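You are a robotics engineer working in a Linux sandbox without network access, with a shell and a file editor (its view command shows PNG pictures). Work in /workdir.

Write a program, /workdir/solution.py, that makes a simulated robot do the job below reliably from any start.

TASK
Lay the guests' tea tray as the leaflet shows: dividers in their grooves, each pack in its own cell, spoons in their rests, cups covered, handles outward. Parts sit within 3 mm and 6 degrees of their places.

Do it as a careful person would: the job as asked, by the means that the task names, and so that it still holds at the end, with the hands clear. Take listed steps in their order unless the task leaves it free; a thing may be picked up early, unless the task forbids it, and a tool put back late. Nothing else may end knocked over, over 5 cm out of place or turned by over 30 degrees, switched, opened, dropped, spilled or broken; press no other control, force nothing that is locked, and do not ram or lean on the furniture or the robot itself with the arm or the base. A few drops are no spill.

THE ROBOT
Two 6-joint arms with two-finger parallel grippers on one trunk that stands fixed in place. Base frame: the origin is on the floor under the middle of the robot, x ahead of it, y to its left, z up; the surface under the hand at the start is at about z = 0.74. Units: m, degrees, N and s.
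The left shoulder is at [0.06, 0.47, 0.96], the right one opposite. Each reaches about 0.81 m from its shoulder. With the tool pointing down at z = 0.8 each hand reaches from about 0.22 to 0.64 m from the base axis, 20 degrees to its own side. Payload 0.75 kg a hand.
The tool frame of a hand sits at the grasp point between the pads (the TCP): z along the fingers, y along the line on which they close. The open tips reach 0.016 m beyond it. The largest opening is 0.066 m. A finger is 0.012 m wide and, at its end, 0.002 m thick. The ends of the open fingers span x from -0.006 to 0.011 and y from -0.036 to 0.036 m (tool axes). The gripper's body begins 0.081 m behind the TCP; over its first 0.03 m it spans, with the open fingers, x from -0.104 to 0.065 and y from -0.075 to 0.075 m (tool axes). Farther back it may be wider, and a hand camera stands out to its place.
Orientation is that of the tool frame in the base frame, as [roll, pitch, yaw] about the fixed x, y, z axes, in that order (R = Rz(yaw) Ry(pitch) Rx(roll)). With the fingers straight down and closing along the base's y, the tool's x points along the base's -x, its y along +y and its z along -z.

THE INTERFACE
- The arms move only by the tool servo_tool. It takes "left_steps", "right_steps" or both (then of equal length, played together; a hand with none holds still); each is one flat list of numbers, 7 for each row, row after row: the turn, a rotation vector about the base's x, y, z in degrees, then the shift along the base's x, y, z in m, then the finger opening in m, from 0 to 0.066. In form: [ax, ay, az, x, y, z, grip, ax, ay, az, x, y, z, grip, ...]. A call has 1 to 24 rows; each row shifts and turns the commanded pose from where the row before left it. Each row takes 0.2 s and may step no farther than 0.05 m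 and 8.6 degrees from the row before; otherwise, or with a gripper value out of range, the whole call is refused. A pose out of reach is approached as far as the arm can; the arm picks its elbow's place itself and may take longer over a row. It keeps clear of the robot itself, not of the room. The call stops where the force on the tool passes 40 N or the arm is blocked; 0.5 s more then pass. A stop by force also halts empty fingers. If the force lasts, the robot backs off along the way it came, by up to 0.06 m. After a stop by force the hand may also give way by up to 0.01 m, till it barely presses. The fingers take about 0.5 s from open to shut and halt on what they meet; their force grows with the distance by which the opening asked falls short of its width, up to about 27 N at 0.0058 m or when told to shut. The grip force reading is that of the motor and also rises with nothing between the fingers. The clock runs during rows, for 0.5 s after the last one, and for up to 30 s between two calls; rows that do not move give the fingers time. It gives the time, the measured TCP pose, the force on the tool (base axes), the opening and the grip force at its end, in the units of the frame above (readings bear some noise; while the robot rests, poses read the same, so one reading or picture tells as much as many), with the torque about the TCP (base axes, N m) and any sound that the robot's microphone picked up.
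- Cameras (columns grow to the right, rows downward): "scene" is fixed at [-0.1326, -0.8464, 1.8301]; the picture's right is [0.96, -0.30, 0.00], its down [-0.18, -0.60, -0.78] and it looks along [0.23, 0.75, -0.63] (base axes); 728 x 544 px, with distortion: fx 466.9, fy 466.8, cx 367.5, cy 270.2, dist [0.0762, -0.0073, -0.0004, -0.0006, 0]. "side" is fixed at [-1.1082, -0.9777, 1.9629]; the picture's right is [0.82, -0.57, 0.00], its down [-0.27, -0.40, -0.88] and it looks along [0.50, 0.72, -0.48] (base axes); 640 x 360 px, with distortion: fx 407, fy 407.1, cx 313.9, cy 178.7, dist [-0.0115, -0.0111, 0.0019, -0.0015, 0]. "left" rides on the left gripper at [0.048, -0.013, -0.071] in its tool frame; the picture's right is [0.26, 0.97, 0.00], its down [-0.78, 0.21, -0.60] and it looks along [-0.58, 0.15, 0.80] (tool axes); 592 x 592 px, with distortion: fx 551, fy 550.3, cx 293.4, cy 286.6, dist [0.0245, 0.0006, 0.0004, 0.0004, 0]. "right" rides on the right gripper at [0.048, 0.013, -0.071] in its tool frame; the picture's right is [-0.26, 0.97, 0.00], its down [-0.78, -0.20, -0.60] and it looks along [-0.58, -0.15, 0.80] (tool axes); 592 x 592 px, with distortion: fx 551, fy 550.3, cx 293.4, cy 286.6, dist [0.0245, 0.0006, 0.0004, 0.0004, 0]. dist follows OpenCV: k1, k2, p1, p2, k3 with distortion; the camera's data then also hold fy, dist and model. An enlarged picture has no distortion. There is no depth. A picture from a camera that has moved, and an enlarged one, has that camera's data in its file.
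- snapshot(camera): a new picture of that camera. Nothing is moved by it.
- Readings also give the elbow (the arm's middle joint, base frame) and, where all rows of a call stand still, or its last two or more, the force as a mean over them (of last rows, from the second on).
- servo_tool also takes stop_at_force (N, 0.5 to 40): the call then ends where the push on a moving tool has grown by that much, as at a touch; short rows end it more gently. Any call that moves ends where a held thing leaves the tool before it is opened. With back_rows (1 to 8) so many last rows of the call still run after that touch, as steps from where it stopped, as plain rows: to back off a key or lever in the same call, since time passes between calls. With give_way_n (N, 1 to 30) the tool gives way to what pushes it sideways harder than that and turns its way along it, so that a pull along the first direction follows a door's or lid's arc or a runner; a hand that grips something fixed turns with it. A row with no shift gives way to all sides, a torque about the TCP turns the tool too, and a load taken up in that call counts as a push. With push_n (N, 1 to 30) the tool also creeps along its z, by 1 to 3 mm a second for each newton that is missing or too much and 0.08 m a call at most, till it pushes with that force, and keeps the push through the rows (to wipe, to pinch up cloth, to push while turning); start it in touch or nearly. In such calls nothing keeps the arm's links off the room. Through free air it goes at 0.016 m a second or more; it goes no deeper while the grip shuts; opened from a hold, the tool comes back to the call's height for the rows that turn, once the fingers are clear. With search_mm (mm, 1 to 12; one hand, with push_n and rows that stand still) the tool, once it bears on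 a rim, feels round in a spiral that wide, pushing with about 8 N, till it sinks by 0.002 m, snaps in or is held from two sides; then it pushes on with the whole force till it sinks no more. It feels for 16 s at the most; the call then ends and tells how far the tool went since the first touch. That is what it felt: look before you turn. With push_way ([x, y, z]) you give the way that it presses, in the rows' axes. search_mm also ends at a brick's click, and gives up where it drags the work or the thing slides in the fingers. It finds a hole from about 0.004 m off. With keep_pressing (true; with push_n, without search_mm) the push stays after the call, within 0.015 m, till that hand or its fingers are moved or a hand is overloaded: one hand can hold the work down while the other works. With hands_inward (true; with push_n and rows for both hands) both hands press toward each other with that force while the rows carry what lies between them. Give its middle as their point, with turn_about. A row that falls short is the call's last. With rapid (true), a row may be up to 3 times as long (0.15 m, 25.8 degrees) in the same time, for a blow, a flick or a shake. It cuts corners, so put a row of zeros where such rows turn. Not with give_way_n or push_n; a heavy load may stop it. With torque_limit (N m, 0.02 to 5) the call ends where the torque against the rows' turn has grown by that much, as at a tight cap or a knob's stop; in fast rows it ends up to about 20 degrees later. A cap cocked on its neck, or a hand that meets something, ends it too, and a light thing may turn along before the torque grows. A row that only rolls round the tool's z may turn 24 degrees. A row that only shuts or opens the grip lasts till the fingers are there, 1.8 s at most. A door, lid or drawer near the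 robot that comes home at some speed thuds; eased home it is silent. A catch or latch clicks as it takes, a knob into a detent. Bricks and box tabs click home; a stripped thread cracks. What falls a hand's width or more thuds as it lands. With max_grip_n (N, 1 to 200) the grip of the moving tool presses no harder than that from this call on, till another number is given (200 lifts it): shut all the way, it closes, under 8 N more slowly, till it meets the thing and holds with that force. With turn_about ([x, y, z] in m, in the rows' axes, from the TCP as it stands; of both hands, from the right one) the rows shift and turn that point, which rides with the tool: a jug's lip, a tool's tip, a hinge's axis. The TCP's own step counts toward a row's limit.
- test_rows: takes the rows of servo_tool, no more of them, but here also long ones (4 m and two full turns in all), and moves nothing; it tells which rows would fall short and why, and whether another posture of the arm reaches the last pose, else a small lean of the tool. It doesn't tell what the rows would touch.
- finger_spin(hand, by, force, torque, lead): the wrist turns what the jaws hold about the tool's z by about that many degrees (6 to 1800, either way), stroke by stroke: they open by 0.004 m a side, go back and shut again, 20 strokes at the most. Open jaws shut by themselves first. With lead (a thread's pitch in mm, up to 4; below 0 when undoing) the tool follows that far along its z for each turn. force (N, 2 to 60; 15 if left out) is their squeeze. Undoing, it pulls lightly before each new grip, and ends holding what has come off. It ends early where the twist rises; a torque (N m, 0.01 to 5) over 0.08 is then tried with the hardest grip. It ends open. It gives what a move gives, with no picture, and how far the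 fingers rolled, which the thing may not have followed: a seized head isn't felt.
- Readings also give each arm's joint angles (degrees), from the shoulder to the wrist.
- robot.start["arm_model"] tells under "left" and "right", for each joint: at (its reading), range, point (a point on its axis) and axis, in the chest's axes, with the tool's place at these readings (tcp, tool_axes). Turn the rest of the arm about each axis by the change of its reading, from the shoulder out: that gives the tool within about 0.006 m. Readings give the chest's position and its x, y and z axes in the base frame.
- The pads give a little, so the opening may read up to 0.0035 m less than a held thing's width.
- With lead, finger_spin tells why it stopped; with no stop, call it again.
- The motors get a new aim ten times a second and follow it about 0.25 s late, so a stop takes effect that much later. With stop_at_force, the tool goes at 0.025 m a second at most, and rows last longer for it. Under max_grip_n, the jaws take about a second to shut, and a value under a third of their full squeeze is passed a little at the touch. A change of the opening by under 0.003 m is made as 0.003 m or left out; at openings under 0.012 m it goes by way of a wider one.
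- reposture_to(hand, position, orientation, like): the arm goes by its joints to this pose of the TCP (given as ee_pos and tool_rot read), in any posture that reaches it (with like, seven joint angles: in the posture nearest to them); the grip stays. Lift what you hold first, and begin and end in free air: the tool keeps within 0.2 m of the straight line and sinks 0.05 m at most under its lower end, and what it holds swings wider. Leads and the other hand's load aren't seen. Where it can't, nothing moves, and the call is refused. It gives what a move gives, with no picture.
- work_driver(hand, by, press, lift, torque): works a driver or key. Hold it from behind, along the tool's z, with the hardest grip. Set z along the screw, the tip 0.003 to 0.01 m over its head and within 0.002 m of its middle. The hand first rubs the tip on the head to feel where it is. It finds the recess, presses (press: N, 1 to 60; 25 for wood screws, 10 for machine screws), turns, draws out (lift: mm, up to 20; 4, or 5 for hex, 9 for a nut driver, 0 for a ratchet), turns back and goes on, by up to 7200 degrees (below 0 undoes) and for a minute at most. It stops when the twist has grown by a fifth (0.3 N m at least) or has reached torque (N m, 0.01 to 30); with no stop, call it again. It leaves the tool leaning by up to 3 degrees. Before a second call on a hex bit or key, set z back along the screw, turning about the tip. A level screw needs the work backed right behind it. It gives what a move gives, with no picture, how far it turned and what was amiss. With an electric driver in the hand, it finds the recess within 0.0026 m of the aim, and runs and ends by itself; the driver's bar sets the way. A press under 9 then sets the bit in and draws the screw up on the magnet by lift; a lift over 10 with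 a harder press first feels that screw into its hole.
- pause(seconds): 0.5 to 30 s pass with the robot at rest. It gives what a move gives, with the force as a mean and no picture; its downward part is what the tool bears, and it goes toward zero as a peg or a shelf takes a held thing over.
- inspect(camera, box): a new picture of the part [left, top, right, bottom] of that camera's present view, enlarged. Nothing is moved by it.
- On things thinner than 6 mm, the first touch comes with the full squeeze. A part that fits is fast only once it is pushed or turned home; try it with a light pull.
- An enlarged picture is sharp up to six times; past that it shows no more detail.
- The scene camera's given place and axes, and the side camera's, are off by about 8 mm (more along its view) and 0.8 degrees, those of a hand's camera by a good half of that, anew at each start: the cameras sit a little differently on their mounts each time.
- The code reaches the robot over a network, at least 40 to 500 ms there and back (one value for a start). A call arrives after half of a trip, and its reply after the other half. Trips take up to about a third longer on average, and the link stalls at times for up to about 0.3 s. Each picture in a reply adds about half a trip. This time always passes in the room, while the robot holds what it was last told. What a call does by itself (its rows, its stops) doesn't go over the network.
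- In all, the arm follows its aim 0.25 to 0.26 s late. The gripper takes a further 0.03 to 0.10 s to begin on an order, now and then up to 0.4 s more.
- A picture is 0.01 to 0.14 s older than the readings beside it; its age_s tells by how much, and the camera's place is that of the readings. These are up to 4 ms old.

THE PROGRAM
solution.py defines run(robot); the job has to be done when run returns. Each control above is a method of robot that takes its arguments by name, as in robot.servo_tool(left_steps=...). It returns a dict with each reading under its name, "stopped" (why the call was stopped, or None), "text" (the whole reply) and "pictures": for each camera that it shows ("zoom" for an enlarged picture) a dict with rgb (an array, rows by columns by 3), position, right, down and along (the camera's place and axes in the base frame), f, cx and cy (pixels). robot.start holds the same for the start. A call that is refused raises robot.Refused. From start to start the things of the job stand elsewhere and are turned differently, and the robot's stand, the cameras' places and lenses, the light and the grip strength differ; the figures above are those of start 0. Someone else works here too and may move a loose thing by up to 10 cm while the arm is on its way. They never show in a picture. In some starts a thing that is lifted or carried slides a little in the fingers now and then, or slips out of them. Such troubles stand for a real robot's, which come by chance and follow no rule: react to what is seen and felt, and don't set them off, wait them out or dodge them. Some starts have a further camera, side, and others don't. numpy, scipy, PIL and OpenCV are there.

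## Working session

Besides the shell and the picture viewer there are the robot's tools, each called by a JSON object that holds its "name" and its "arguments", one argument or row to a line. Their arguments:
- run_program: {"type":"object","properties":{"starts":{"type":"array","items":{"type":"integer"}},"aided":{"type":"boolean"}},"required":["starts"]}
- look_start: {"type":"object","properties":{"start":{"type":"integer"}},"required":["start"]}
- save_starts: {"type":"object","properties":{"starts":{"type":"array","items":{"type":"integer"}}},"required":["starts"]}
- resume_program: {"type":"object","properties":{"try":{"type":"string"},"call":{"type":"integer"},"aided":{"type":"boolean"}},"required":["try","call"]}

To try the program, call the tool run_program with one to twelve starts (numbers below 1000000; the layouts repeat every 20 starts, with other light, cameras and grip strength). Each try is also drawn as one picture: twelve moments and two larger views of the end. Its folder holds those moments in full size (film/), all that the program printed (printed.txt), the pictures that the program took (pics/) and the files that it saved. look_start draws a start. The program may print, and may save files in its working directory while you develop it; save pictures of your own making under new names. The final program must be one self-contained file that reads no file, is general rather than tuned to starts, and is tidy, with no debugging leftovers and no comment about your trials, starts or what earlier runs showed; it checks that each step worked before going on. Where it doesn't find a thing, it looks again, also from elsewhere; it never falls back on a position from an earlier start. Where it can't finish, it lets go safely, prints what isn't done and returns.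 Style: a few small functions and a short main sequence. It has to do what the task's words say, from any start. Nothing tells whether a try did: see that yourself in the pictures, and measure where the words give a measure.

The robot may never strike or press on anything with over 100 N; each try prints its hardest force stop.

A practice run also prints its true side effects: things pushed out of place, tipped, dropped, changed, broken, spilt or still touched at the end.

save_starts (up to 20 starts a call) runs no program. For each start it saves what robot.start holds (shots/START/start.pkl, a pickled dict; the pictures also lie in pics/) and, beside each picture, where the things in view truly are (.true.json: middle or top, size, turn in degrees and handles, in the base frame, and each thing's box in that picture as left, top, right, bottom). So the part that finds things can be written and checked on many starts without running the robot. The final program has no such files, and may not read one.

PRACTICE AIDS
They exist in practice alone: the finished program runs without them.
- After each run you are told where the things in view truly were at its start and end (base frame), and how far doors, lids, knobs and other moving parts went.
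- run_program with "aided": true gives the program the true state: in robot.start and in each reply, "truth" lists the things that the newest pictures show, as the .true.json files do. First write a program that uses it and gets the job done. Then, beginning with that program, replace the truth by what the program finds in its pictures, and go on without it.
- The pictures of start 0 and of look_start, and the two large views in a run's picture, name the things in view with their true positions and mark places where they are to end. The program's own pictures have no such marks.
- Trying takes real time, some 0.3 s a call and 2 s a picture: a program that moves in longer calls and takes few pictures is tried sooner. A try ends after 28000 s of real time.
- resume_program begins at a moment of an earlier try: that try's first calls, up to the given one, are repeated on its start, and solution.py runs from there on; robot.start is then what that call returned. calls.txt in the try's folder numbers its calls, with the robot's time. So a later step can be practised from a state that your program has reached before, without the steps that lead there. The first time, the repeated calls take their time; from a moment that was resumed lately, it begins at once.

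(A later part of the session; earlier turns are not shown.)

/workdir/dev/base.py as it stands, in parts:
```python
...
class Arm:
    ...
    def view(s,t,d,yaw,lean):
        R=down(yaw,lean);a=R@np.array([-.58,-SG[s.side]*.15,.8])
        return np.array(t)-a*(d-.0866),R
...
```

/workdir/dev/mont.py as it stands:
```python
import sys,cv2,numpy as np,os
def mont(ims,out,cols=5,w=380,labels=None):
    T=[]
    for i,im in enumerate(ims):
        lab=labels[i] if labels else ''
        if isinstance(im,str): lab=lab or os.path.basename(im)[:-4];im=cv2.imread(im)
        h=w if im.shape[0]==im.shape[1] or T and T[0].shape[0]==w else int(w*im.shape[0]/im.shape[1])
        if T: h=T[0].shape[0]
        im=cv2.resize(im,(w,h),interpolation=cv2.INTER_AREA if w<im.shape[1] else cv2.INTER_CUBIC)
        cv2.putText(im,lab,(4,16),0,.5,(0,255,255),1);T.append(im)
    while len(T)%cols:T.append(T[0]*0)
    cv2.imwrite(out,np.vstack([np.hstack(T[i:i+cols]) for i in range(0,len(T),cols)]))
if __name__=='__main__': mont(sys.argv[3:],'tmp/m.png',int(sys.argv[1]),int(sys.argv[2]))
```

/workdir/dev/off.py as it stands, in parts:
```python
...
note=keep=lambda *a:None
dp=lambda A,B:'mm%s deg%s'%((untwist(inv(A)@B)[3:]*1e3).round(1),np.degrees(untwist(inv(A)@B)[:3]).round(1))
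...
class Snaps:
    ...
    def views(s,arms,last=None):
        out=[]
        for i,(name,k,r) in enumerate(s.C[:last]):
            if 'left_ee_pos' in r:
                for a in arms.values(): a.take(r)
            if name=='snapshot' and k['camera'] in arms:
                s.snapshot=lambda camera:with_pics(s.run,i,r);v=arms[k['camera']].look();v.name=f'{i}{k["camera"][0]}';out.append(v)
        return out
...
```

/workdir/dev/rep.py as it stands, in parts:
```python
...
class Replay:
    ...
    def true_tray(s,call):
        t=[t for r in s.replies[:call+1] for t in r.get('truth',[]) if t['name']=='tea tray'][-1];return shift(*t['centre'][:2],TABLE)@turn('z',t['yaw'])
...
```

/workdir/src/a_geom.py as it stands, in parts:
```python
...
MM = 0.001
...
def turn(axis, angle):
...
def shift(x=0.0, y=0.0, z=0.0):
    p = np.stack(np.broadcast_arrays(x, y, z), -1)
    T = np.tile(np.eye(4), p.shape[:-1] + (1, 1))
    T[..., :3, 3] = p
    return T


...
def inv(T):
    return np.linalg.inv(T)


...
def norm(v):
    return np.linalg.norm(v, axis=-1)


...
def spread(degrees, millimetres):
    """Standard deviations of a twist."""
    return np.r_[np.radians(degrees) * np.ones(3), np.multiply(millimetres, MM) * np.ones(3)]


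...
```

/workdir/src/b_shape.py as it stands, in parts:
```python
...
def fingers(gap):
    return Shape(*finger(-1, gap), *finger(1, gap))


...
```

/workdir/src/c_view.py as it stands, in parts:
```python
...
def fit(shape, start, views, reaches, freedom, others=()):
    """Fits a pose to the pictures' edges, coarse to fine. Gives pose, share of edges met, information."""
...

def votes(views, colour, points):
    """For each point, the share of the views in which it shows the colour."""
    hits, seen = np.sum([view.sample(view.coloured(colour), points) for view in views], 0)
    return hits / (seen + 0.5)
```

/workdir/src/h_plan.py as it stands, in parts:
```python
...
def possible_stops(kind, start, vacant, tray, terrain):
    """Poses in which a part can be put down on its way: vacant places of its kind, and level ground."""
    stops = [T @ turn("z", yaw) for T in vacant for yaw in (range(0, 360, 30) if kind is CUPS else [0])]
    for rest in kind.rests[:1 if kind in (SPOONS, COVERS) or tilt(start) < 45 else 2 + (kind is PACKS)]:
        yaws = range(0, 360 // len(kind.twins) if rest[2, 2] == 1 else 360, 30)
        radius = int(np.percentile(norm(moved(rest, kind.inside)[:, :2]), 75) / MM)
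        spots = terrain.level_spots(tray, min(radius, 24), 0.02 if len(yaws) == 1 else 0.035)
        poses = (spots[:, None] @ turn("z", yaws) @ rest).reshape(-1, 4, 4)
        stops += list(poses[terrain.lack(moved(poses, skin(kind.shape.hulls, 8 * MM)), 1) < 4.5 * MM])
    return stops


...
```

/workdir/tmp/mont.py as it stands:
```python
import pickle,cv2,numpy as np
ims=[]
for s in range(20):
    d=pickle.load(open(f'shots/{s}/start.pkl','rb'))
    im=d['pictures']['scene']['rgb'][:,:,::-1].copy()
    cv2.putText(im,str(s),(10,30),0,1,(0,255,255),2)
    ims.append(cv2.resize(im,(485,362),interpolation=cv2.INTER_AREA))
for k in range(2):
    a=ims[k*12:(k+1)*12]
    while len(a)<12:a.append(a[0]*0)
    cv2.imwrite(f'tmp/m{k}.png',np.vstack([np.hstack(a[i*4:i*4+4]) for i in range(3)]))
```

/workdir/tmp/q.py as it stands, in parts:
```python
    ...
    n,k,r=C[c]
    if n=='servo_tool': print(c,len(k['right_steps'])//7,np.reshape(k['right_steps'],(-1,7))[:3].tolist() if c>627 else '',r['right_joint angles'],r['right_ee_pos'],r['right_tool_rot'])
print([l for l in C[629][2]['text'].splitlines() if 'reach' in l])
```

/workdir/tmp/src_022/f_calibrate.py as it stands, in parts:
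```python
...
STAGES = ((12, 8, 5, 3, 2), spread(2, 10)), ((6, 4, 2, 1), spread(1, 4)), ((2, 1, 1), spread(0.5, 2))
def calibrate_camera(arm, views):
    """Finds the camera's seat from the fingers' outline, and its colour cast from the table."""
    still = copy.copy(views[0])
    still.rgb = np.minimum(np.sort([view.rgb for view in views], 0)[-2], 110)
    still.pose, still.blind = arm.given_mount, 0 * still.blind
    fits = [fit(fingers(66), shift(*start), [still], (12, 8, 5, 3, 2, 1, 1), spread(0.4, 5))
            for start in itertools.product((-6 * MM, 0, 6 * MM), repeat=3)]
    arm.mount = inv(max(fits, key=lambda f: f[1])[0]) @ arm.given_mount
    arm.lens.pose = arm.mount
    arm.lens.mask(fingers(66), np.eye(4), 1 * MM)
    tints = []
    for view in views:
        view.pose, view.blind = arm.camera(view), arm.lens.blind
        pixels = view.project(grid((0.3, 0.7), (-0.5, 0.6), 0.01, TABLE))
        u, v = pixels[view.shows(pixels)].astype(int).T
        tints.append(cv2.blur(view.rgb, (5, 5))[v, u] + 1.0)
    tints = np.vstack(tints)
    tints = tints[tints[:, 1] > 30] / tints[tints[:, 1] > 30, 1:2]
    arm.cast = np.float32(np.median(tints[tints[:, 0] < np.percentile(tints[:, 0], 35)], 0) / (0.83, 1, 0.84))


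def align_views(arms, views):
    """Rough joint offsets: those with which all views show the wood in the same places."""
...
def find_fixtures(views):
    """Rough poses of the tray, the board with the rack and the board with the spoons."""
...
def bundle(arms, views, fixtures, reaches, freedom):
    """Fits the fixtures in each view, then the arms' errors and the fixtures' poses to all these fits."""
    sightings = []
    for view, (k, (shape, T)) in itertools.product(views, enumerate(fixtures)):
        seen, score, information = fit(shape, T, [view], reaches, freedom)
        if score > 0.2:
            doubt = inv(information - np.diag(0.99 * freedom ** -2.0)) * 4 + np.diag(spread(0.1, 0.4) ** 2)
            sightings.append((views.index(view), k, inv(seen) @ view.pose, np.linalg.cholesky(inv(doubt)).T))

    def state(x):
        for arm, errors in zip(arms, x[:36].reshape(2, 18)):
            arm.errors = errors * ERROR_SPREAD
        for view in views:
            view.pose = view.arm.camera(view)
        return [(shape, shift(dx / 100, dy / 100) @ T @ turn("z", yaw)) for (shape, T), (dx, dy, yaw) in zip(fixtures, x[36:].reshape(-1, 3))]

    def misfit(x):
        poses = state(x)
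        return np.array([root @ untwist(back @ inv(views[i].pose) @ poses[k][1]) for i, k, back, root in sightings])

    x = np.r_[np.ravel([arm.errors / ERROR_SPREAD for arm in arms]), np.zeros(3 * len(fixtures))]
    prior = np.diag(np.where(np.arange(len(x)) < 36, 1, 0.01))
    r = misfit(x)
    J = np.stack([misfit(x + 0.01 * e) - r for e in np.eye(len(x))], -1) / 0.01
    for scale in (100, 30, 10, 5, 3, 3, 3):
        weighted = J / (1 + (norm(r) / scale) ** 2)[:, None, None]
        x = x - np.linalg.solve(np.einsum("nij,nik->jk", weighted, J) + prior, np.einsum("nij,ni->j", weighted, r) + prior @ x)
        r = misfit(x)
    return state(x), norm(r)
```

```bash
cd /workdir && cat dev/debug.py dev/rep.py dev/off.py dev/sum.py dev/n1.py dev/p1.py; nproc; free -g; ls runs
```

```text
import pickle as _pk, time as _tm, traceback as _tb
np.set_printoptions(precision=3, suppress=True, linewidth=200)
class Recorder:
    def __init__(s, robot):
        s.r, s.Refused, s.start, s.f, s.n, s.truth = robot, robot.Refused, robot.start, open('log.pkl', 'wb'), 0, robot.start.get('truth')
        s.keep('start', {}, robot.start)
    def keep(s, name, k, r):
        d = {a: b for a, b in r.items() if a != 'pictures'}
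        d['pictures'] = {c: {a: b for a, b in p.items() if a != 'rgb'} for c, p in r.get('pictures', {}).items()}
        s.last = d; s.time = d.get('time_s', s.__dict__.get('time', 0)); s.truth = d.get('truth', s.truth)
        _pk.dump((name, k, d), s.f); s.f.flush()
    def __getattr__(s, name):
        def call(**k):
            s.n += 1
            try: r = getattr(s.r, name)(**k)
            except s.Refused as e:
                _pk.dump((name, k, {'refused': str(e)}), s.f); raise
            s.keep(name, k, r); return r
        return call
_run = run
def run(robot):
    global REC
    REC = robot if 'replay' in dir(type(robot)) else Recorder(robot)
    try: _run(REC)
    except Exception: note('CRASH', _tb.format_exc()); print('CRASH', _tb.format_exc().splitlines()[-1])
    try: REC.snapshot(camera='scene')
    except Exception: pass
    import resource; print('cpu %.0f s, %d MB' % (_tm.process_time(), resource.getrusage(0).ru_maxrss / 1024))

def state(job):
    return dict(fixtures=[T for _, T in job.fixtures], parts=[(p.name, p.pose, p.place) for p in job.parts], arms=[(a.errors, a.mount, getattr(a, 'cast', None), a.angles) for a in job.arms], ground=None if getattr(job, 'kept', 0) is job.ground else (setattr(job, 'kept', job.ground) or job.ground))
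def note(*a):
    if a[0].startswith('   ') and not VERBOSE: return
    print('%4.0f' % REC.time, '#%d' % REC.n, *[('%.2f' % x if isinstance(x, (float, np.floating)) else np.round(x, 2) if isinstance(x, np.ndarray) else x) for x in a], file=NOTES, flush=True)
def dp(A, B):
    x = untwist(inv(A) @ B); return 'mm[%.1f %.1f %.1f] deg[%.1f %.1f %.1f]' % (*x[3:] * 1e3, *np.degrees(x[:3]))
def keep(name, *a):
    _pk.dump(('keep', name, a), REC.f); REC.f.flush()
VERBOSE = True
NOTES = open('notes.txt', 'w')
"""rebuilds views and job states of a dev run"""
from off import *
class Replay:
    def __init__(s,run):
        s.run=run=run if '/' in run else '/workdir/runs/'+run;s.raw=calls(run);s.files=[f for f in sorted(glob.glob(run+'/pics/*.png'),key=lambda f:int(os.path.basename(f).split('_')[0])) if '/000_' not in f]
        s.start=with_pics(run,0,s.raw[0][2]);s.shots=[];s.states=[];s.replies=[];n=-1;k=0
        s.files=[f for f in s.files]
        for name,a,r in s.raw:
            if name!='keep':
                n+=1;s.replies.append(r)
                if name=='snapshot': k+=1
            elif a=='view': s.shots.append((n,s.files[k-1],r))
            elif a=='job': s.states.append((n,r[0]))
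        s.ground=next((st['ground'] for _,st in s.states if st['ground'] is not None),None)
    def job(s,call):
        call=max(call,s.states[0][0]);st=[x for n,x in s.states if n<=call][-1];j=Job(s)
        j.fixtures=list(zip((TRAY,RACK_BOARD,SPOON_BOARD),st['fixtures']));j.ground=[x['ground'] for n,x in s.states if n<=call and x['ground'] is not None][-1];j.drawn_to=j.tray
        allp=[T for step in STEPS for T in step.places]
        for p,(_,T,place) in zip(j.parts,st['parts']): p.pose=T;p.place=None if place is None else [q for q in allp if np.allclose(q,place)][0]
        for a,(e,m,c,q) in zip(j.arms,st['arms']):
            a.errors,a.mount,a.cast,a.angles=e,m,c,q;a.read=forward(a.side,q);a.lens.pose=m;a.lens.mask(fingers(66),np.eye(4),2*MM)
        return j
    def views(s,j,a,b):
        out=[]
        for n,f,(side,P,w,tool) in s.shots:
            if a<=n<=b:
                v=View(pic(f));v.arm=j.arms[side=='right'];v.n=n;v.name=f'{n}{side[0]}';v.tool=tool
                v.tool_read=v.read@inv(v.arm.given_mount);v.pose=v.arm.camera(v);v.mask(fingers(round(w/MM)),v.pose@inv(v.arm.mount),MM);out.append(v)
        return out
    def truth(s,call,name):
        return [t for t in s.replies[call].get('truth',[]) if name in t['name']]
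    def true_tray(s,call):
        t=[t for r in s.replies[:call+1] for t in r.get('truth',[]) if t['name']=='tea tray'][-1];return shift(*t['centre'][:2],TABLE)@turn('z',t['yaw'])
def sheet(ims,cols,f='/workdir/tmp/m.png'):
    ims=list(ims);ims+=[ims[0]*0]*(-len(ims)%cols);cv2.imwrite(f,np.vstack([np.hstack(ims[i:i+cols]) for i in range(0,len(ims),cols)]))
"""offline helpers on top of src/*"""
import sys,os,glob,json,pickle,time
sys.path.insert(0,'/workdir/dev')
from mont import mont
def src(*names):
    for n in names: exec(compile(open(n).read(),n,'exec'),globals())
note=keep=lambda *a:None
dp=lambda A,B:'mm%s deg%s'%((untwist(inv(A)@B)[3:]*1e3).round(1),np.degrees(untwist(inv(A)@B)[:3]).round(1))
src(*sorted(glob.glob('/workdir/src/[a-z]_*.py')))
np.set_printoptions(precision=3,suppress=True,linewidth=200)
def read_tool(r,side): return pose(Rotation.from_euler('xyz',r[side+'_tool_rot'],degrees=True).as_matrix(),r[side+'_ee_pos'])
def pic(f):
    c=json.load(open(f[:-3]+'json'));c['rgb']=cv2.imread(f)[...,::-1];return c
def load_old(run):
    L=pickle.load(open(run+'/log.pkl','rb'));S=[l for l in L if l['kind']=='snap']
    fs=[f for f in sorted(glob.glob(run+'/pics/*.png')) if '/000_' not in f];vs=[]
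    for l,f in zip(S,fs):
        v=View(pic(f));v.name=os.path.basename(f)[:-4];v.side=l['side'];v.tool=read_tool(l['arm'],v.side);v.width=l['arm'][v.side+'_width'];v.l=l;vs.append(v)
    return L,vs
def darkmask(vs):
    m=np.percentile([v.rgb.max(2) for v in vs],85,axis=0)<45
    m=cv2.dilate(cv2.morphologyEx(m.astype(np.uint8),cv2.MORPH_CLOSE,np.ones((41,41))),np.ones((13,13)))
    for v in vs: v.blind=m
def draw(v,items,s=1,box=None,gamma=.7,others=()):
    im=(255*(v.rgb[...,::-1]/255)**gamma).astype(np.uint8)
    x0,y0,w=(0,0,im.shape[0]) if box is None else box
    M=np.array([[s,0,-x0*s],[0,s,-y0*s]],float);im=cv2.warpAffine(im,M,(int(w*s*(im.shape[1]/im.shape[0] if box is None else 1)),int(w*s)),flags=cv2.INTER_CUBIC)
    for k,(sh,T) in enumerate(items):
        _,u,n=v.outline(sh,T,others)
        for p in (u-(x0,y0))*s: cv2.circle(im,tuple(np.int32(p*16)),15,[(0,255,255),(255,0,255),(0,0,255),(255,255,0)][k%4],-1,cv2.LINE_AA,4)
    return im
def crop(v,sh,T,size=400,pad=1.25,items=None,**k):
    u=v.project(moved(T,sh.corners));c=(u.min(0)+u.max(0))/2;w=(u.max(0)-u.min(0)).max()*pad
    return cv2.resize(draw(v,[(sh,T)] if items is None else items,size/w,(c[0]-w/2,c[1]-w/2,w),**k),(size,size))

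def calls(run):
    out=[]
    with open(run+'/log.pkl','rb') as f:
        while True:
            try: out.append(pickle.load(f))
            except EOFError: return out
def with_pics(run,i,r):
    r=dict(r);r['pictures']={c:dict(p,rgb=cv2.imread(f'{run}/pics/{i:03d}_{c}.png')[...,::-1]) for c,p in r.get('pictures',{}).items()};return r
class Snaps:
    """feeds the recorded snapshots of a run"""
    def __init__(s,run): s.run,s.C=run,calls(run);s.start=with_pics(run,0,s.C[0][2]);s.truth=s.start.get('truth')
    def views(s,arms,last=None):
        out=[]
        for i,(name,k,r) in enumerate(s.C[:last]):
            if 'left_ee_pos' in r:
                for a in arms.values(): a.take(r)
            if name=='snapshot' and k['camera'] in arms:
                s.snapshot=lambda camera:with_pics(s.run,i,r);v=arms[k['camera']].look();v.name=f'{i}{k["camera"][0]}';out.append(v)
        return out
    def truths(s):
        seen={}
        for _,_,r in s.C:
            for t in r.get('truth',[]): seen[t['name'],tuple(np.round(t['centre'],3))]=t
        return list(seen.values())
def dataset(run):
    S=Snaps(run);arms={s:Arm(S,s) for s in SIGN};return S,arms,S.views(arms)

class Survey:
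    """013 dataset: pictures only"""
    def __init__(s,n):
        s.n=n;s.run=f'/workdir/runs/013_start{n}';s.start=pickle.load(open(f'/workdir/shots/{n}/start.pkl','rb'))
        s.arms={k:Arm(s,k) for k in SIGN};s.views=[]
        for f in sorted(glob.glob(s.run+'/pics/*.png')):
            if '/000_' in f: continue
            side=f[:-4].split('_')[-1];s.snapshot=lambda camera:{'pictures':{side:pic(f)}}
            v=s.arms[side].look();v.name=os.path.basename(f)[:5];s.views.append(v)
        seen={}
        for f in glob.glob(f'/workdir/shots/{n}/pics/*.true.json'):
            d=json.load(open(f));d=d['things'] if isinstance(d,dict) else d
            for t in d: seen[t['name'],tuple(np.round(t['centre'],3))]=t
        s.truth=list(seen.values())
SET=[0,1,2,3,4,5,7,11,13,15,18]

def calibrated(n):
    S=Survey(n);S.F,A=pickle.load(open(f'/workdir/tmp/cal{n}.pkl','rb'))
    for a,x in zip(S.arms.values(),A): a.errors,a.mount,a.cast,a.lens.blind=x;a.lens.pose=a.mount
    for v in S.views: v.pose=v.arm.camera(v);v.blind=v.arm.lens.blind
    tr=[t for t in S.truth if t['name']=='tea tray'][0]
    S.to_truth=shift(*tr['centre'][:2],TABLE)@turn('z',tr['yaw'])@inv(S.F[0][1])
    return S
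"""sum.py RUN [-v]: one line per start of a dev run, judged on the last truth"""
import sys,glob,pickle,re,numpy as np
def load(d):
    out=[]
    with open(d+'/log.pkl','rb') as f:
        while True:
            try: c=pickle.load(f)
            except Exception: return out
            if c[0]!='keep': out.append(c)
GOAL=[('divider',x,76,44,0) for x in(-114,-76,-38)]+[(n,x,76,53,0) for n,x in(('green',-133),('breakfast',-95),('coffee pack',-57),('sugar',-19))]+[('bottle',110,68,81,None),('milk',0,-18,24,None),('milk',0,-78,24,None),('spoon',-50,-45.5,33,0),('spoon',50,-45.5,33,0),('tea cup',-119.2,-40,43,180),('tea cup',119.2,-40,43,0),('cover',-108,-40,84,None),('cover',108,-40,84,None)]
for d in sorted(glob.glob(f'/workdir/runs/{sys.argv[1]}_start*'),key=lambda d:int(d.split('start')[1])):
    C=load(d);notes=open(d+'/notes.txt').read();tr=C[-1][2].get('truth',[]);line=''
    tray=[t for c in C for t in c[2].get('truth',[]) if t['name']=='tea tray']
    if tray:
        t=tray[-1];a=np.radians(t['yaw']);R=np.array([[np.cos(a),np.sin(a),0],[-np.sin(a),np.cos(a),0],[0,0,1]]);o=np.r_[t['centre'][:2],.74];worst=0
        for n,x,y,z,yaw in GOAL:
            c=[(R@(np.array(u['centre'])-o)*1e3-(x,y,z),u) for k in [k for k in C if 'truth' in k[2]][-6:] for u in k[2]['truth'] if n in u['name']]
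            if not c: line+=f' {n}:unseen';continue
            e,u=min(c,key=lambda c:np.linalg.norm(c[0]));dy=0 if yaw is None else (u['yaw']-t['yaw']-yaw+90)%180-90
            ti=u.get('tilt',0);ti=min(ti,180-ti) if n=='divider' else ti
            if '-v' in sys.argv or np.linalg.norm(e)>2.6 or abs(dy)>4.5 or ti>4: line+=f' {n}:{e.round(1)} y{dy:.0f} t{ti}'
            else: worst=max(worst,np.linalg.norm(e))
        line+=f' worst {worst:.1f}'
    T=[c[2]['time_s'] for c in C if 'time_s' in c[2]][-1]
    print(d.split('/')[-1],f'{T:.0f}s {len(C)}c carries {notes.count("CARRY")} slips {sum("left the tool" in str(c[2].get("stopped")) for c in C)} trouble {len(re.findall("TROUBLE (?!in put)",notes))} reviews {notes.count("REVIEW")} short {notes.count("SHORT")}',line,'|',open(d+'/printed.txt').read().replace('\n',';') if glob.glob(d+'/printed.txt') else '')
"""n1.py RUN..: tries per put, by kind; tray samples"""
import sys,re,glob,collections
D=collections.defaultdict(list)
for d in sorted(sum([glob.glob(f'/workdir/runs/{r}_start*') for r in sys.argv[1:]],[]),key=lambda d:int(d.split('start')[1])):
    n=d.split('start')[1];name=None;ts=[];ent=False;seen=collections.Counter()
    for l in open(d+'/notes.txt'):
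        m=re.search(r'CARRY (.*?) (left|right) .*lean \[ *([\d.]+) +([\d.]+)',l)
        if m: name=m[1];name='pack' if 'tea' in name or name in('coffee','sugar') else name;side=m[2][0];lean=float(m[4]);ts=[];ent=False;seen[name]+=1
        m=re.search(r'  tray ([\d.]+) (\d+)',l)
        if m: ts.append(int(m[2]))
        if ' enter ' in l: ent=True
        m=re.search(r'lowered (to -?[\d.]+ try|spoon) (\d+)',l)
        if name and seen[name]<8 and ent and (m or 'put it does not go' in l):
            D[name].append(f"{n}{side}{lean:.0f}:{m[2] if m else 'X'}({ts[-1] if ts else None})");ent=False
for k,v in D.items(): print(k,' '.join(v))
import off;from off import *
KN={'spoon':SPOONS,'divider':DIVIDERS,'green':PACKS,'breakfast':PACKS,'coffee pack':PACKS,'sugar':PACKS,'cover':COVERS,'bottle':BOTTLES,'tea cup':CUPS,'milk':MILKS}
NM={'green tea':'green','breakfast tea':'breakfast','coffee':'coffee pack','cup':'tea cup','sugar':'sugar'}
def make_job(n):
    S=calibrated(n);found=pickle.load(open(f'/workdir/tmp/found{n}.pkl','rb'));j=Job(S);j.arms=list(S.arms.values());j.fixtures=list(S.F);todo=list(found)
    for p in j.parts:
        for i,(a,T) in enumerate(todo):
            if a==NM.get(p.name,p.name): p.pose=T;todo.pop(i);break
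    j.ground=bare_ground(S.views,j.fixtures+j.standing());return S,j
if __name__=='__main__':
  for n in map(int,sys.argv[1:]):
    S,j=make_job(n);t=time.time();t0=j.tray
    tray=better_tray_pose(j.arms,t0,Terrain(j.ground,j.fixtures[1:]+j.standing()));j.move_fixture(0,tray)
    line=f'{n} ({t0[0,3]:.2f},{t0[1,3]:.2f},{heading(tray):.0f})>({tray[0,3]:.2f},{tray[1,3]:.2f}) {time.time()-t:.0f}s ';count=0
    for step in STEPS:
      for limit in (np.inf,np.inf):
        for name,place in open_places(j,step):
          for k in range(5):
            free=[p for p in j.parts if p.name==name and p.place is None and p.pose is not None]
            done=[p for p in free if seated(j,p,place)]
            if done: done[0].place=place;break
            if not free: break
            c,p=next_carry(j,step,free,place)
            if not c.cost<limit:
                line+=f'[{name[:3]} wait {c.cost:.1f}] ';break
            count+=1;p.pose=c.end@c.settle
            if c.cost>4 or k: line+=f"{name[:3] if not k else '>'}:{c.cost:.1f}{c.arm.side[0]}{180-tilt(c.start@c.grip):.0f}/{180-tilt(c.end@c.grip):.0f}{'p'*int(c.press>0)} "
    print(line,count,'carries',[p.name for p in j.parts if p.place is None],f'{time.time()-t:.0f}s',flush=True)
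2
               total        used        free      shared  buff/cache   available
Mem:               3           0           3           0           0           3
Swap:              0           0           0
002_start0
003_start0
004_start6
005_start5
006_start6
007_start6
008_start6
009_start6
010_start1
010_start3
010_start4
010_start9
011_start6
012_start6
013_start0
013_start1
013_start10
013_start11
013_start13
013_start15
013_start18
013_start2
013_start3
013_start4
013_start5
013_start7
014_start17
015_start17
016_start17
016_start6
017_start17
018_start17
019_start17
020_start17
021_start17
021_start6
022_start17
022_start2
022_start6
022_start8
023_start6
024_start1
024_start2
024_start3
024_start6
024_start7
024_start8
025_start7
026_start8
027_start8
028_start8
```

```bash
cd /workdir && python - <<'E'
import re
p='src/f_calibrate.py';s=open(p).read()
old=s[s.index("    still = copy.copy(views[0])"):s.index("    arm.lens.pose = arm.mount")]
new='''    still = copy.copy(views[0])
    still.rgb = np.minimum(np.sort([view.rgb for view in views], 0)[-2], 110)
    still.pose, still.blind = arm.given_mount, 0 * still.blind
    shadow = copy.copy(still)
    _, bright = cv2.threshold(cv2.GaussianBlur(still.rgb.max(2), (0, 0), 1), 0, 90, cv2.THRESH_OTSU)
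    shadow.rgb = cv2.cvtColor(cv2.GaussianBlur(bright, (0, 0), 1), cv2.COLOR_GRAY2RGB)
    fits = [fit(fingers(66), shift(*start), [shadow], (12, 8, 5, 3, 2, 1), spread(0.4, 5))
            for start in itertools.product((-6 * MM, 0, 6 * MM), repeat=3)]
    T, score, _ = fit(fingers(66), max(fits, key=lambda f: f[1])[0], [still], (2, 1, 1), spread(0.1, 2))
    note("mount", max(f[1] for f in fits), score, dp(np.eye(4), T))  #D
    arm.mount = inv(T) @ arm.given_mount
'''
open(p,'w').write(s.replace(old,new))
p='src/g_find.py';s=open(p).read()
s=s.replace("""        yaws = range(0, 360 // len""","""        yaws = range(0, 360 // len""")
open(p,'w').write(s)
E
cat > dev/c1.py <<'E'
import off;from rep import *
off.note=lambda *a:print(*[round(x,2) if isinstance(x,float) else x for x in a],end=' | ')
for run in ['024_start%d'%n for n in (1,2,3,6,7,8)]+['022_start%d'%n for n in (2,6,8,17)]:
    R=Replay(run);j=R.job(0);old=[a.mount for a in j.arms];V=R.views(j,0,45)[:18];print(run,end=' ')
    for a,m in zip(j.arms,old):
        calibrate_camera(a,[v for v in V if v.arm is a]);print('chg',dp(m,a.mount),end=' || ')
    print()
E
cd dev && time python c1.py
```

```text
024_start1 mount 0.85 0.88 mm[-6.9  6.8  1. ] deg[ 0.2 -0.3  0.5] | chg mm[-0.1 -0.   0. ] deg[-0.   0.1 -0. ] || mount 0.85 0.85 mm[ 9.5  4.4 -5. ] deg[-0.5  0.  -0.3] | chg mm[ 0.1  0.  -0. ] deg[ 0. -0. -0.] || 
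024_start2 mount 0.85 0.86 mm[ 5.5 -3.4 -3.4] deg[ 0.2 -0.3 -0.5] | chg mm[-0.1  0.1 -0. ] deg[0. 0. 0.] || mount 0.81 0.84 mm[ 2.7  5.1 -7.4] deg[-0.4 -0.3  0. ] | chg mm[-0.2  0.2  0. ] deg[0.1 0.1 0. ] || 
024_start3 mount 0.87 0.87 mm[ 0.8 -1.5  0.4] deg[0.3 0.2 0.6] | chg mm[-0.1 -0.1  0. ] deg[-0.  0. -0.] || mount 0.84 0.84 mm[ 7.4  4.  -6.6] deg[-0.3  0.1 -0.4] | chg mm[ 0.1 -0.  -0. ] deg[-0. -0. -0.] || 
024_start6 mount 0.83 0.85 mm[ 0.7 -5.7 -0.9] deg[ 0.  -0.2  0.3] | chg mm[-0.  0. -0.] deg[ 0.  0. -0.] || mount 0.88 0.88 mm[ 1.  -3.7  3.1] deg[-0.   0.8 -0.4] | chg mm[ 0. -0.  0.] deg[-0. -0.  0.] || 
024_start7 mount 0.89 0.89 mm[-7.6  1.8  5.6] deg[0.3 0.1 0.7] | chg mm[-5.1  1.6 -7.1] deg[-0.   1.6 -1.1] || mount 0.85 0.86 mm[-7.1 -0.9 -2.6] deg[-0.3  0.3  0.1] | chg mm[-0.  -0.1  0. ] deg[-0.1  0.   0. ] || 
024_start8 mount 0.87 0.88 mm[-4.2 -2.  -0.3] deg[0.4 0.2 0.1] | chg mm[-0.  0.  0.] deg[0. 0. 0.] || mount 0.88 0.88 mm[ 0.9 -1.1  5.3] deg[-0.1  0.3  0.4] | chg mm[ 0.  0. -0.] deg[ 0. -0. -0.] || 
022_start2 mount 0.85 0.86 mm[ 5.6 -3.4 -3.4] deg[ 0.2 -0.3 -0.5] | chg mm[-0.1  0.1 -0. ] deg[ 0.   0.1 -0. ] || mount 0.84 0.85 mm[ 2.7  5.1 -7.3] deg[-0.4 -0.2  0.1] | chg mm[-0.   0.1  0. ] deg[0. 0. 0.] || 
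022_start6 mount 0.83 0.85 mm[ 0.7 -5.7 -0.9] deg[-0.  -0.2  0.3] | chg mm[0. 0. 0.] deg[ 0. -0. -0.] || mount 0.88 0.88 mm[ 1.  -3.7  3.1] deg[-0.   0.8 -0.4] | chg mm[ 0. -0.  0.] deg[-0. -0.  0.] || 
022_start8 mount 0.87 0.88 mm[-4.2 -2.  -0.3] deg[0.4 0.2 0.2] | chg mm[-0.  0.  0.] deg[0. 0. 0.] || mount 0.88 0.88 mm[ 0.9 -1.1  5.3] deg[-0.   0.3  0.4] | chg mm[ 0.  0. -0.] deg[ 0. -0. -0.] || 
022_start17 mount 0.86 0.86 mm[ 1.4 -4.2 -3.9] deg[ 0.1 -0.   0.3] | chg mm[-0.  0. -0.] deg[0. 0. 0.] || mount 0.87 0.88 mm[-3.6  3.4  1.8] deg[-0.5  0.1  0. ] | chg mm[ 0.1 -0.1  0. ] deg[-0. -0.  0.] || 
real	0m18.304s
user	0m26.186s
sys	0m1.030s
```

```bash
cd /workdir && sed -i 's/itertools.product((-6 \* MM, 0, 6 \* MM), repeat=3)/itertools.product((-7 * MM, 0, 7 * MM), repeat=3)/' src/f_calibrate.py && cat > dev/c2.py <<'E'
import off;from rep import *
def report(j,V,R,tag):
    tt=R.true_tray(45);print(tag,'tray',dp(tt,j.tray),'r',[round(norm(x[:2,3])*1e3,1) for x in (tt,j.tray)])
    for a in j.arms:
        print('  ',a.side[0],a.errors[:6].round(1),' '.join('/'.join('%d'%(100*fit(s,T,[v],(1,),spread(.01,.01))[1]) for s,T in j.fixtures) for v in V if v.arm is a))
for run in sys.argv[1:]:
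    R=Replay(run);j=R.job(0);V=R.views(j,0,45)[:18];print(run);t=time.time()
    for a in j.arms: a.errors=np.zeros(18);calibrate_camera(a,[v for v in V if v.arm is a])
    align_views(j.arms,V);j.fixtures=find_fixtures(V);print([a.errors[:6].round(1) for a in j.arms])
    for st in STAGES:
        j.fixtures,m=bundle(j.arms,V,j.fixtures,*st)
        if '-v' in run or 1: report(j,V,R,'%.2f %d'%(np.median(m),(m>5).sum()))
    print(time.time()-t)
E
cd dev && python c2.py 024_start2 022_start2
```

```text
024_start2
[array([ 1.5, -1.2,  2.3, -2.1,  0.9, -0.3]), array([ 1.6,  0.1,  2.3, -3.6, -3.7, -4. ])]
2.09 10 tray mm[-16.4  -3.7   0. ] deg[0.  0.  1.5] r [np.float64(486.3), np.float64(489.3)]
   l [-0.8 -0.8  0.  -1.6  2.7 -0.8] 70/63/0 77/0/16 58/63/0 76/53/18 63/69/0 76/67/48 76/65/0 73/0/3 65/57/0
   r [ 2.1  1.  -0.8 -3.5 -2.4 -4.9] 17/0/31 14/0/41 13/0/26 16/3/39 0/0/31 0/0/17 18/10/0 30/0/31 37/45/26
1.59 3 tray mm[-18.9  -3.5   0. ] deg[0.  0.  1.6] r [np.float64(486.3), np.float64(490.5)]
   l [-0.9 -0.8 -0.1 -1.6  2.8 -0.8] 69/65/0 76/0/13 60/61/0 78/57/17 63/68/0 77/67/44 74/62/0 72/0/3 64/57/0
   r [ 2.2  0.7 -0.5 -3.5 -2.7 -4.8] 18/0/37 18/0/44 12/0/35 26/2/44 0/0/41 0/0/36 26/7/0 8/0/43 28/44/23
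1.62 2 tray mm[-19.1  -3.5   0. ] deg[0.  0.  1.6] r [np.float64(486.3), np.float64(490.6)]
   l [-0.8 -0.7 -0.1 -1.6  2.8 -0.8] 70/66/0 74/0/17 59/60/0 78/55/19 63/67/0 77/65/46 73/64/0 72/0/3 65/58/0
   r [ 2.3  0.6 -0.5 -3.5 -2.8 -4.8] 18/0/36 18/0/43 18/0/37 27/4/45 0/0/41 0/0/36 26/12/0 0/0/49 28/44/26
8.004307746887207
022_start2
[array([ 1.7, -1.1,  2.3, -2.1,  1. , -0.3]), array([ 2.8, -0.2,  1.7, -3.9, -2.9, -3.7])]
1.13 7 tray mm[-8.3 -3.6  0. ] deg[0.  0.  1.4] r [np.float64(486.3), np.float64(486.2)]
   l [-0.6 -0.9  0.  -1.6  2.8 -0.8] 70/64/0 73/0/54 62/62/0 78/60/57 61/68/0 75/67/47 74/63/0 73/0/57 61/58/0
   r [ 2.3  0.2 -0.4 -3.5 -2.8 -4.6] 57/0/43 54/0/42 66/0/45 43/0/44 67/46/0 0/0/44 62/0/46 0/0/38 71/64/49
1.03 0 tray mm[-8.2 -3.5  0. ] deg[0.  0.  1.4] r [np.float64(486.3), np.float64(486.2)]
   l [-0.7 -0.9  0.  -1.6  2.7 -0.8] 69/65/0 77/0/55 64/62/0 78/62/57 62/70/0 75/66/47 74/64/0 72/0/57 59/59/0
   r [ 2.3  0.1 -0.2 -3.5 -2.9 -4.6] 59/0/44 54/0/41 71/0/46 45/0/43 66/56/0 0/0/44 65/0/46 0/0/40 71/65/48
0.87 0 tray mm[-8.2 -3.5  0. ] deg[0.  0.  1.4] r [np.float64(486.3), np.float64(486.2)]
   l [-0.7 -0.9  0.  -1.6  2.7 -0.8] 69/65/0 77/0/54 64/62/0 78/62/57 62/70/0 76/66/47 74/64/0 72/0/57 57/57/0
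   r [ 2.3  0.1 -0.2 -3.5 -2.9 -4.6] 60/0/44 54/0/41 71/0/46 44/0/43 66/56/0 0/0/44 65/0/46 0/0/40 71/65/48
8.646027088165283
```

```bash
cd /workdir && python - <<'E'
p='src/f_calibrate.py';s=open(p).read()
s=s.replace('''        seen, score, information = fit(shape, T, [view], reaches, freedom)
        if score > 0.2:''','''        seen, score, information = fit_about(shape, T, [view], reaches, freedom)
        if score > 0.25:''')
open(p,'w').write(s)
p='src/c_view.py';s=open(p).read()
s=s.replace('''


def votes(''','''

def fit_about(shape, start, views, reaches, freedom, others=()):
    """Like fit, but a poor result is tried again from starts all round, as far off as the freedom allows."""
    best = fit(shape, start, views, reaches, freedom, others)
    for angle in range(0, 360, 60):
        if 0 < best[1] < 0.55:
            aside = turn("z", angle)[:3, 0] * 1.5 * freedom[3:].max()
            best = max(best, fit(shape, shift(*aside) @ start, views, reaches, freedom, others), key=lambda f: f[1])
    return best


def votes(''')
open(p,'w').write(s)
E
cd dev && python c2.py 024_start2 024_start7 | sed 's/np.float64//g'
```

```text
024_start2
[array([ 1.5, -1.2,  2.3, -2.1,  0.9, -0.3]), array([ 1.6,  0.1,  2.3, -3.6, -3.7, -4. ])]
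1.43 8 tray mm[-7.7 -3.4  0. ] deg[0.  0.  1.4] r [(486.3), (486.1)]
   l [-0.6 -0.9  0.1 -1.6  2.7 -0.8] 70/66/0 76/0/55 60/60/0 75/55/47 62/70/0 73/65/50 75/65/0 73/0/60 70/59/0
   r [ 2.3  0.   0.1 -3.5 -3.1 -4.6] 53/0/41 52/0/41 23/0/38 47/5/38 0/0/36 0/0/30 62/28/0 30/0/50 63/43/42
1.11 0 tray mm[-8.2 -3.3  0. ] deg[0.  0.  1.4] r [(486.3), (486.4)]
   l [-0.7 -0.8  0.  -1.6  2.7 -0.8] 69/66/0 79/0/56 63/60/0 76/56/55 63/70/0 77/66/50 75/65/0 72/0/60 66/57/0
   r [ 2.3 -0.1 -0.2 -3.5 -2.9 -4.7] 59/0/42 52/0/42 40/0/42 71/55/47 0/0/39 0/0/42 69/55/0 39/0/51 63/43/42
0.88 0 tray mm[-8.1 -3.3  0. ] deg[0.  0.  1.4] r [(486.3), (486.3)]
   l [-0.7 -0.8  0.  -1.6  2.7 -0.8] 69/65/0 79/0/56 63/60/0 77/56/55 63/70/0 77/66/52 75/65/0 72/0/60 65/57/0
   r [ 2.3 -0.1 -0.2 -3.5 -2.9 -4.7] 59/0/42 53/0/42 40/0/42 71/55/47 0/0/39 0/0/42 69/54/0 39/0/51 63/42/41
11.797056198120117
024_start7
[array([ 0.7,  0.9, -0.7,  0.8, -0.1,  0.8]), array([-0.3,  0.4,  0.3,  1.9, -0.9,  1.8])]
0.68 0 tray mm[-3.2 -2.   0. ] deg[0.  0.  0.1] r [(466.3), (469.3)]
   l [-0.4 -0.4  0.2  1.  -0.9  0.6] 0/70/0 76/26/47 82/57/79 79/70/0 77/69/0 67/37/0 0/59/0 8/70/0 81/0/43
   r [-0.5  0.3  0.2  2.  -1.5  1.8] 66/36/48 69/60/43 65/63/47 67/0/46 65/52/0 0/0/55 64/0/40 59/0/45 72/0/41
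0.92 0 tray mm[-3.5 -1.9  0. ] deg[0. 0. 0.] r [(466.3), (469.6)]
   l [-0.5 -0.4  0.2  1.1 -1.   0.6] 0/65/0 79/25/46 81/57/80 79/70/0 77/68/0 71/37/0 0/59/0 23/69/0 81/0/43
   r [-0.5  0.4  0.2  2.  -1.5  1.8] 65/37/47 69/60/42 66/65/48 68/0/46 66/51/0 0/0/55 63/0/40 57/0/44 71/0/41
0.84 0 tray mm[-3.6 -1.8  0. ] deg[0. 0. 0.] r [(466.3), (469.6)]
   l [-0.5 -0.4  0.2  1.1 -1.   0.6] 0/64/0 78/26/46 81/59/80 79/70/0 77/68/0 71/40/0 0/60/0 25/71/0 81/0/43
   r [-0.6  0.4  0.2  2.  -1.5  1.8] 65/37/47 69/60/42 66/65/48 68/0/46 66/51/0 0/0/55 63/0/40 58/0/44 71/0/41
10.67123031616211
```

```bash
cd /workdir && for n in 1 3 6; do echo == $n; grep -E "lowered spoon|off spoon|CARRY spoon" runs/024_start$n/notes.txt | cut -c1-150; python dev/sum.py 024 -v | grep "start$n" | grep -oE "spoon:\[[^]]*\] y-?[0-9]+"; done; echo; for n in 1 3 6; do tac runs/024_start$n/notes.txt | grep -m16 " off " | tac | awk '{$1="";$2="";$3="";print}' | tr '\n' ';' | sed 's/  */ /g'; echo; done
```

```text
== 1
 678 #545 CARRY spoon right 3.37 [ 0.38 -0.14] 2.64 [0.33 0.12] 12.00 lean [ 8.23 14.39] 9 
 739 #608   lowered spoon 4 mm[-0.0 -2.4 0.6] deg[0.2 -1.2 -0.3]
 742 #611   off spoon [ 0.32 -0.74 -0.12] 1.07
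 742 #611 CARRY spoon right 1.49 [ 0.38 -0.2 ] 2.42 [0.33 0.02] 0.00 lean [7.78 8.  ] 9 
 790 #664   lowered spoon 3 mm[0.2 -0.3 2.4] deg[-0.2 -0.9 -0.2]
 793 #667   off spoon [-0.27  1.16  0.14] 0.72
 945 #804   off spoon [ 0.48 -1.93 -0.32] 0.42
 945 #804   off spoon [ 0.71  1.72 -0.9 ] 0.95
1091 #960   off spoon [ 0.53 -1.86  0.18] 0.82
1091 #960   off spoon [ 0.67  1.68 -0.25] 1.24
spoon:[ 1.  -1.5  0. ] y0
spoon:[0.  2.5 0. ] y0
== 3
1079 #875 CARRY spoon right 9.86 [ 0.37 -0.15] 1.37 [0.36 0.11] 0.00 lean [23.41 24.  ] 9 
1139 #923   lowered spoon 2 mm[0.1 0.0 2.6] deg[0.4 -0.1 -0.0]
1142 #926 CARRY spoon left 1.20 [0.36 0.11] 0.34 [0.46 0.11] 0.00 lean [7.71 8.  ] 9 
1175 #952   lowered spoon 1 mm[0.3 -0.5 0.9] deg[-0.3 -0.6 0.2]
1179 #955   off spoon [-0.4  -0.23 -0.02] 0.80
1179 #955 CARRY spoon right 5.25 [ 0.37 -0.2 ] 1.73 [0.36 0.11] 0.00 lean [24.67 24.  ] 9 
1222 #988   lowered spoon 1 mm[-0.7 -0.5 1.1] deg[0.0 0.1 -0.3]
1225 #991   off spoon [-0.69 -0.02 -0.  ] 0.25
1458 #1169   off spoon [-0.7  -1.1   0.41] 0.58
1458 #1169   off spoon [-1.11 -2.81  0.69] 1.04
1506 #1206   off spoon [-1.11 -2.81  0.69] 1.04
1506 #1206 CARRY spoon left 7.17 [0.36 0.12] 1.02 [0.36 0.11] 12.00 lean [23.03 26.67] 9 press
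1548 #1243   lowered spoon 2 mm[0.6 -0.8 0.7] deg[-0.4 -0.8 0.0]
1551 #1246   off spoon [0.   0.17 0.01] 0.27
1566 #1255   off spoon [-0.16 -1.02  0.73] 1.02
1566 #1255   off spoon [ 1.05  0.07 -0.31] 0.71
spoon:[-0.8 -1.6  0. ] y0
spoon:[ 1.2 -0.4  0. ] y0
== 6
 575 #445 CARRY spoon left 5.76 [ 0.35 -0.1 ] 1.27 [0.33 0.19] 0.00 lean [31.6 32. ] 9 
 600 #465   lowered spoon 1 mm[-0.8 0.0 1.4] deg[-0.7 0.2 -0.2]
 603 #468   off spoon [-0.99  2.17  0.06] 0.59
 603 #468 CARRY spoon right 2.64 [ 0.34 -0.15] 2.46 [0.33 0.09] 12.00 lean [ 8.11 14.39] 9 
 644 #504   lowered spoon 2 mm[-0.9 -0.5 3.2] deg[0.1 -0.3 0.3]
 647 #507   off spoon [-0.49  0.1  -0.04] 1.18
 925 #741   off spoon [-1.62  0.42  0.06] 1.43
 925 #741   off spoon [ 0.25  1.38 -0.72] 1.86
 971 #777   off spoon [-1.61  0.61  0.04] 1.57
 971 #777   off spoon [ 0.1   1.42 -0.47] 2.29
spoon:[-1.   0.5  0. ] y0
spoon:[0.  1.5 0. ] y0

 divider [-0.33 0.13 -0.53] 0.81; divider [-0.06 -0.01 0.24] 1.08; divider [-0.99 1.8 0.48] 1.26; green tea [0.09 0.96 0.6 ] 0.55; breakfast tea [-1.66 2.22 0.9 ] 1.26; coffee [-0.27 -2.62 1.01] 1.08; sugar [-2.06 2.06 0.77] 0.99; bottle [ 2.43 -0.61 -0.11] 0.15; milk [0.45 1.04 0.39] 0.18; milk [-1.36 0.45 0.69] 1.03; spoon [ 0.53 -1.86 0.18] 0.82; spoon [ 0.67 1.68 -0.25] 1.24; cup [-1.46 1.09 1.32] 1.72; cup [-0.79 0.87 2.69] 1.25; cover [ 1.55 -0.91 0.73] 0.28; cover [ 0.47 -0.25 1.62] 1.14;
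 divider [ 1.02 -0.55 -0.58] 0.57; divider [-0.44 -0.32 -0.45] 0.50; divider [-0.26 -0.61 -0.51] 0.81; green tea [ 0.16 0.04 -0.08] 0.59; breakfast tea [-0.69 0.04 -0.47] 0.73; coffee [ 1.51 0.39 -0.37] 0.25; sugar [-0.11 -0.99 -0.39] 0.47; bottle [-0.76 -0.73 -0.22] 0.02; milk [ 1.06 -0.56 0.33] 0.68; milk [-1.1 -0.88 0.53] 0.42; spoon [-0.16 -1.02 0.73] 1.02; spoon [ 1.05 0.07 -0.31] 0.71; cup [ 1.09 -0.87 -0.04] 1.30; cup [0.12 0.22 3.23] 0.23; cover [ 0.47 -1.3 0.44] 0.40; cover [ 1.38 -1.11 0.48] 0.26;
 divider [-0.37 -0.18 0.32] 0.26; divider [-1.37 -0.77 0.24] 1.13; divider [-0.58 -0.56 0.36] 0.37; green tea [-1.91 -0.61 0.18] 0.73; breakfast tea [-1.07 -1.11 -0.12] 0.37; coffee [-1.49 -0.44 0.32] 0.26; sugar [-1.27 0.13 -0.16] 0.66; bottle [ 1.22 1.59 -0.95] 0.97; milk [ 0.32 -1.26 -0.02] 0.19; milk [ 0.22 -1.2 -0.12] 0.22; spoon [-1.61 0.61 0.04] 1.57; spoon [ 0.1 1.42 -0.47] 2.29; cup [-0.17 -1.48 -0.94] 1.03; cup [-0.18 0.66 2.07] 1.41; cover [0.12 0.66 0.52] 0.11; cover [-0.04 -0.22 0.17] 0.21;
```

```bash
cd /workdir && awk '{n=substr($2,2)+0} n>=596 && n<=636' runs/024_start8/notes.txt | cut -c1-170; cd dev; python - <<'E'
from rep import *
R=Replay('024_start8')
for n in range(612,631):
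    r=R.replies[n]
    if 'right_ee_pos' in r: print(n,[ (np.delete(r[s+'_joint angles'],2),r[s+'_ee_pos']) for s in ('left','right') if norm(np.subtract(r[s+'_ee_pos'],R.replies[611][s+'_ee_pos']))>1e-3 ] if 'left_ee_pos' in R.replies[611] else np.delete(r['right_joint angles'],2))
E
```

```text
 687 #596   confirm cup 0.74 91 mm[0.2 0.2 0.0] deg[0.1 -0.0 -0.0]
 689 #597    trim 0 [-0.36 -0.27  0.35] [ 0.   -1.23 -0.39]
 690 #598   gripped 58.80 mm[0.5 0.0 -0.2] deg[0.0 0.0 0.1]
 693 #599 TROUBLE in put stopped in row 10 (right hand): the held thing left the tool; the commanded pose is now the measured one 0.00 [ 481.84 -282.51  830.92]
 696 #601 TROUBLE cup stopped in row 10 (right hand): the held thing left the tool; the commanded pose is now the measured one
 696 #601 REVIEW [ 0.48 -0.28]
 706 #609  fixture 2 [np.float64(0.7), np.float64(0.7)] mm[0.1 0.1 0.0] deg[-0.0 0.0 0.0]
 706 #609   confirm cup 0.72 525 mm[-0.1 0.5 -0.0] deg[0.1 -0.1 0.5]
 706 #609   confirm cover 0.61 468 mm[-0.0 -0.2 0.3] deg[-0.1 -0.1 0.0]
 706 #609  located cup 0.57 [ 505.57 -316.77  748.84] 0.07
 706 #609 CARRY cup right 2.85 [ 0.51 -0.32] 0.07 [0.36 0.13] 0.00 lean [23.95 24.  ] 60 
 711 #611   confirm cup 0.61 56 mm[-0.2 -0.3 0.5] deg[-0.0 -0.0 -0.4]
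 713 #612    trim 0 [-1.73 -1.16 -0.02] [-0.22 -0.62  0.32]
 713 #613   confirm cup 0.59 78 mm[0.5 -0.0 -0.1] deg[0.1 0.1 0.1]
 716 #616    trim 2 [-0.39 -0.73  0.84] [-0.35 -0.62  0.44]
 718 #617   gripped 59.10 mm[0.4 -0.8 -0.0] deg[0.1 0.2 -0.0]
 730 #621   held 0.65 1 mm[-0.3 0.5 -0.2] deg[0.1 -0.1 0.1]
 730 #621   tray 0.55 88 mm[0.6 0.2 0.0] deg[-0.0 0.0 -0.0]
 732 #623   held 0.68 1 mm[-0.0 0.1 0.0] deg[0.1 0.0 0.1]
 732 #623   tray 0.49 107 mm[-0.0 0.1 0.0] deg[-0.0 0.0 -0.0]
 738 #629 SHORT ['right hand out of reach, approached as far as the arm can: row 1 (row 1: the arm is stretched; short by 0.034 m and 6.0 degrees)']
 738 #629 CRASH Traceback (most recent call last):
612 [10.1 46.2 64.9 16.2 89.4 39.7]
614 [11.1 46.8 69.2 16.6 84.4 39.2]
615 [11.1 46.9 69.2 16.6 84.3 39.2]
616 [10.9 46.9 69.2 16.6 84.3 38.8]
617 [10.9 46.9 69.2 16.7 84.3 38.9]
618 [ 38.   23.   99.2   7.4  61.1 -42.8]
619 [  63.2   53.2   45.6   -6.6   66.2 -147.1]
620 [  64.7   61.4   35.2   -7.5   65.7 -159.1]
622 [  64.7   62.7   34.6   -7.6   64.8 -158.5]
624 [  64.8   62.6   35.3   -7.9   64.2 -158.3]
625 [  64.8   64.2   29.3   -8.1   64.3 -158.2]
626 [  64.8   65.6   22.1   -8.    66.4 -158.4]
627 [  64.9   66.    14.5   -7.8   66.5 -158.6]
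628 [  64.9   66.7   15.9   -8.1   65.4 -158.4]
629 [  64.9   66.7   16.2   -8.1   65.4 -158.4]
```

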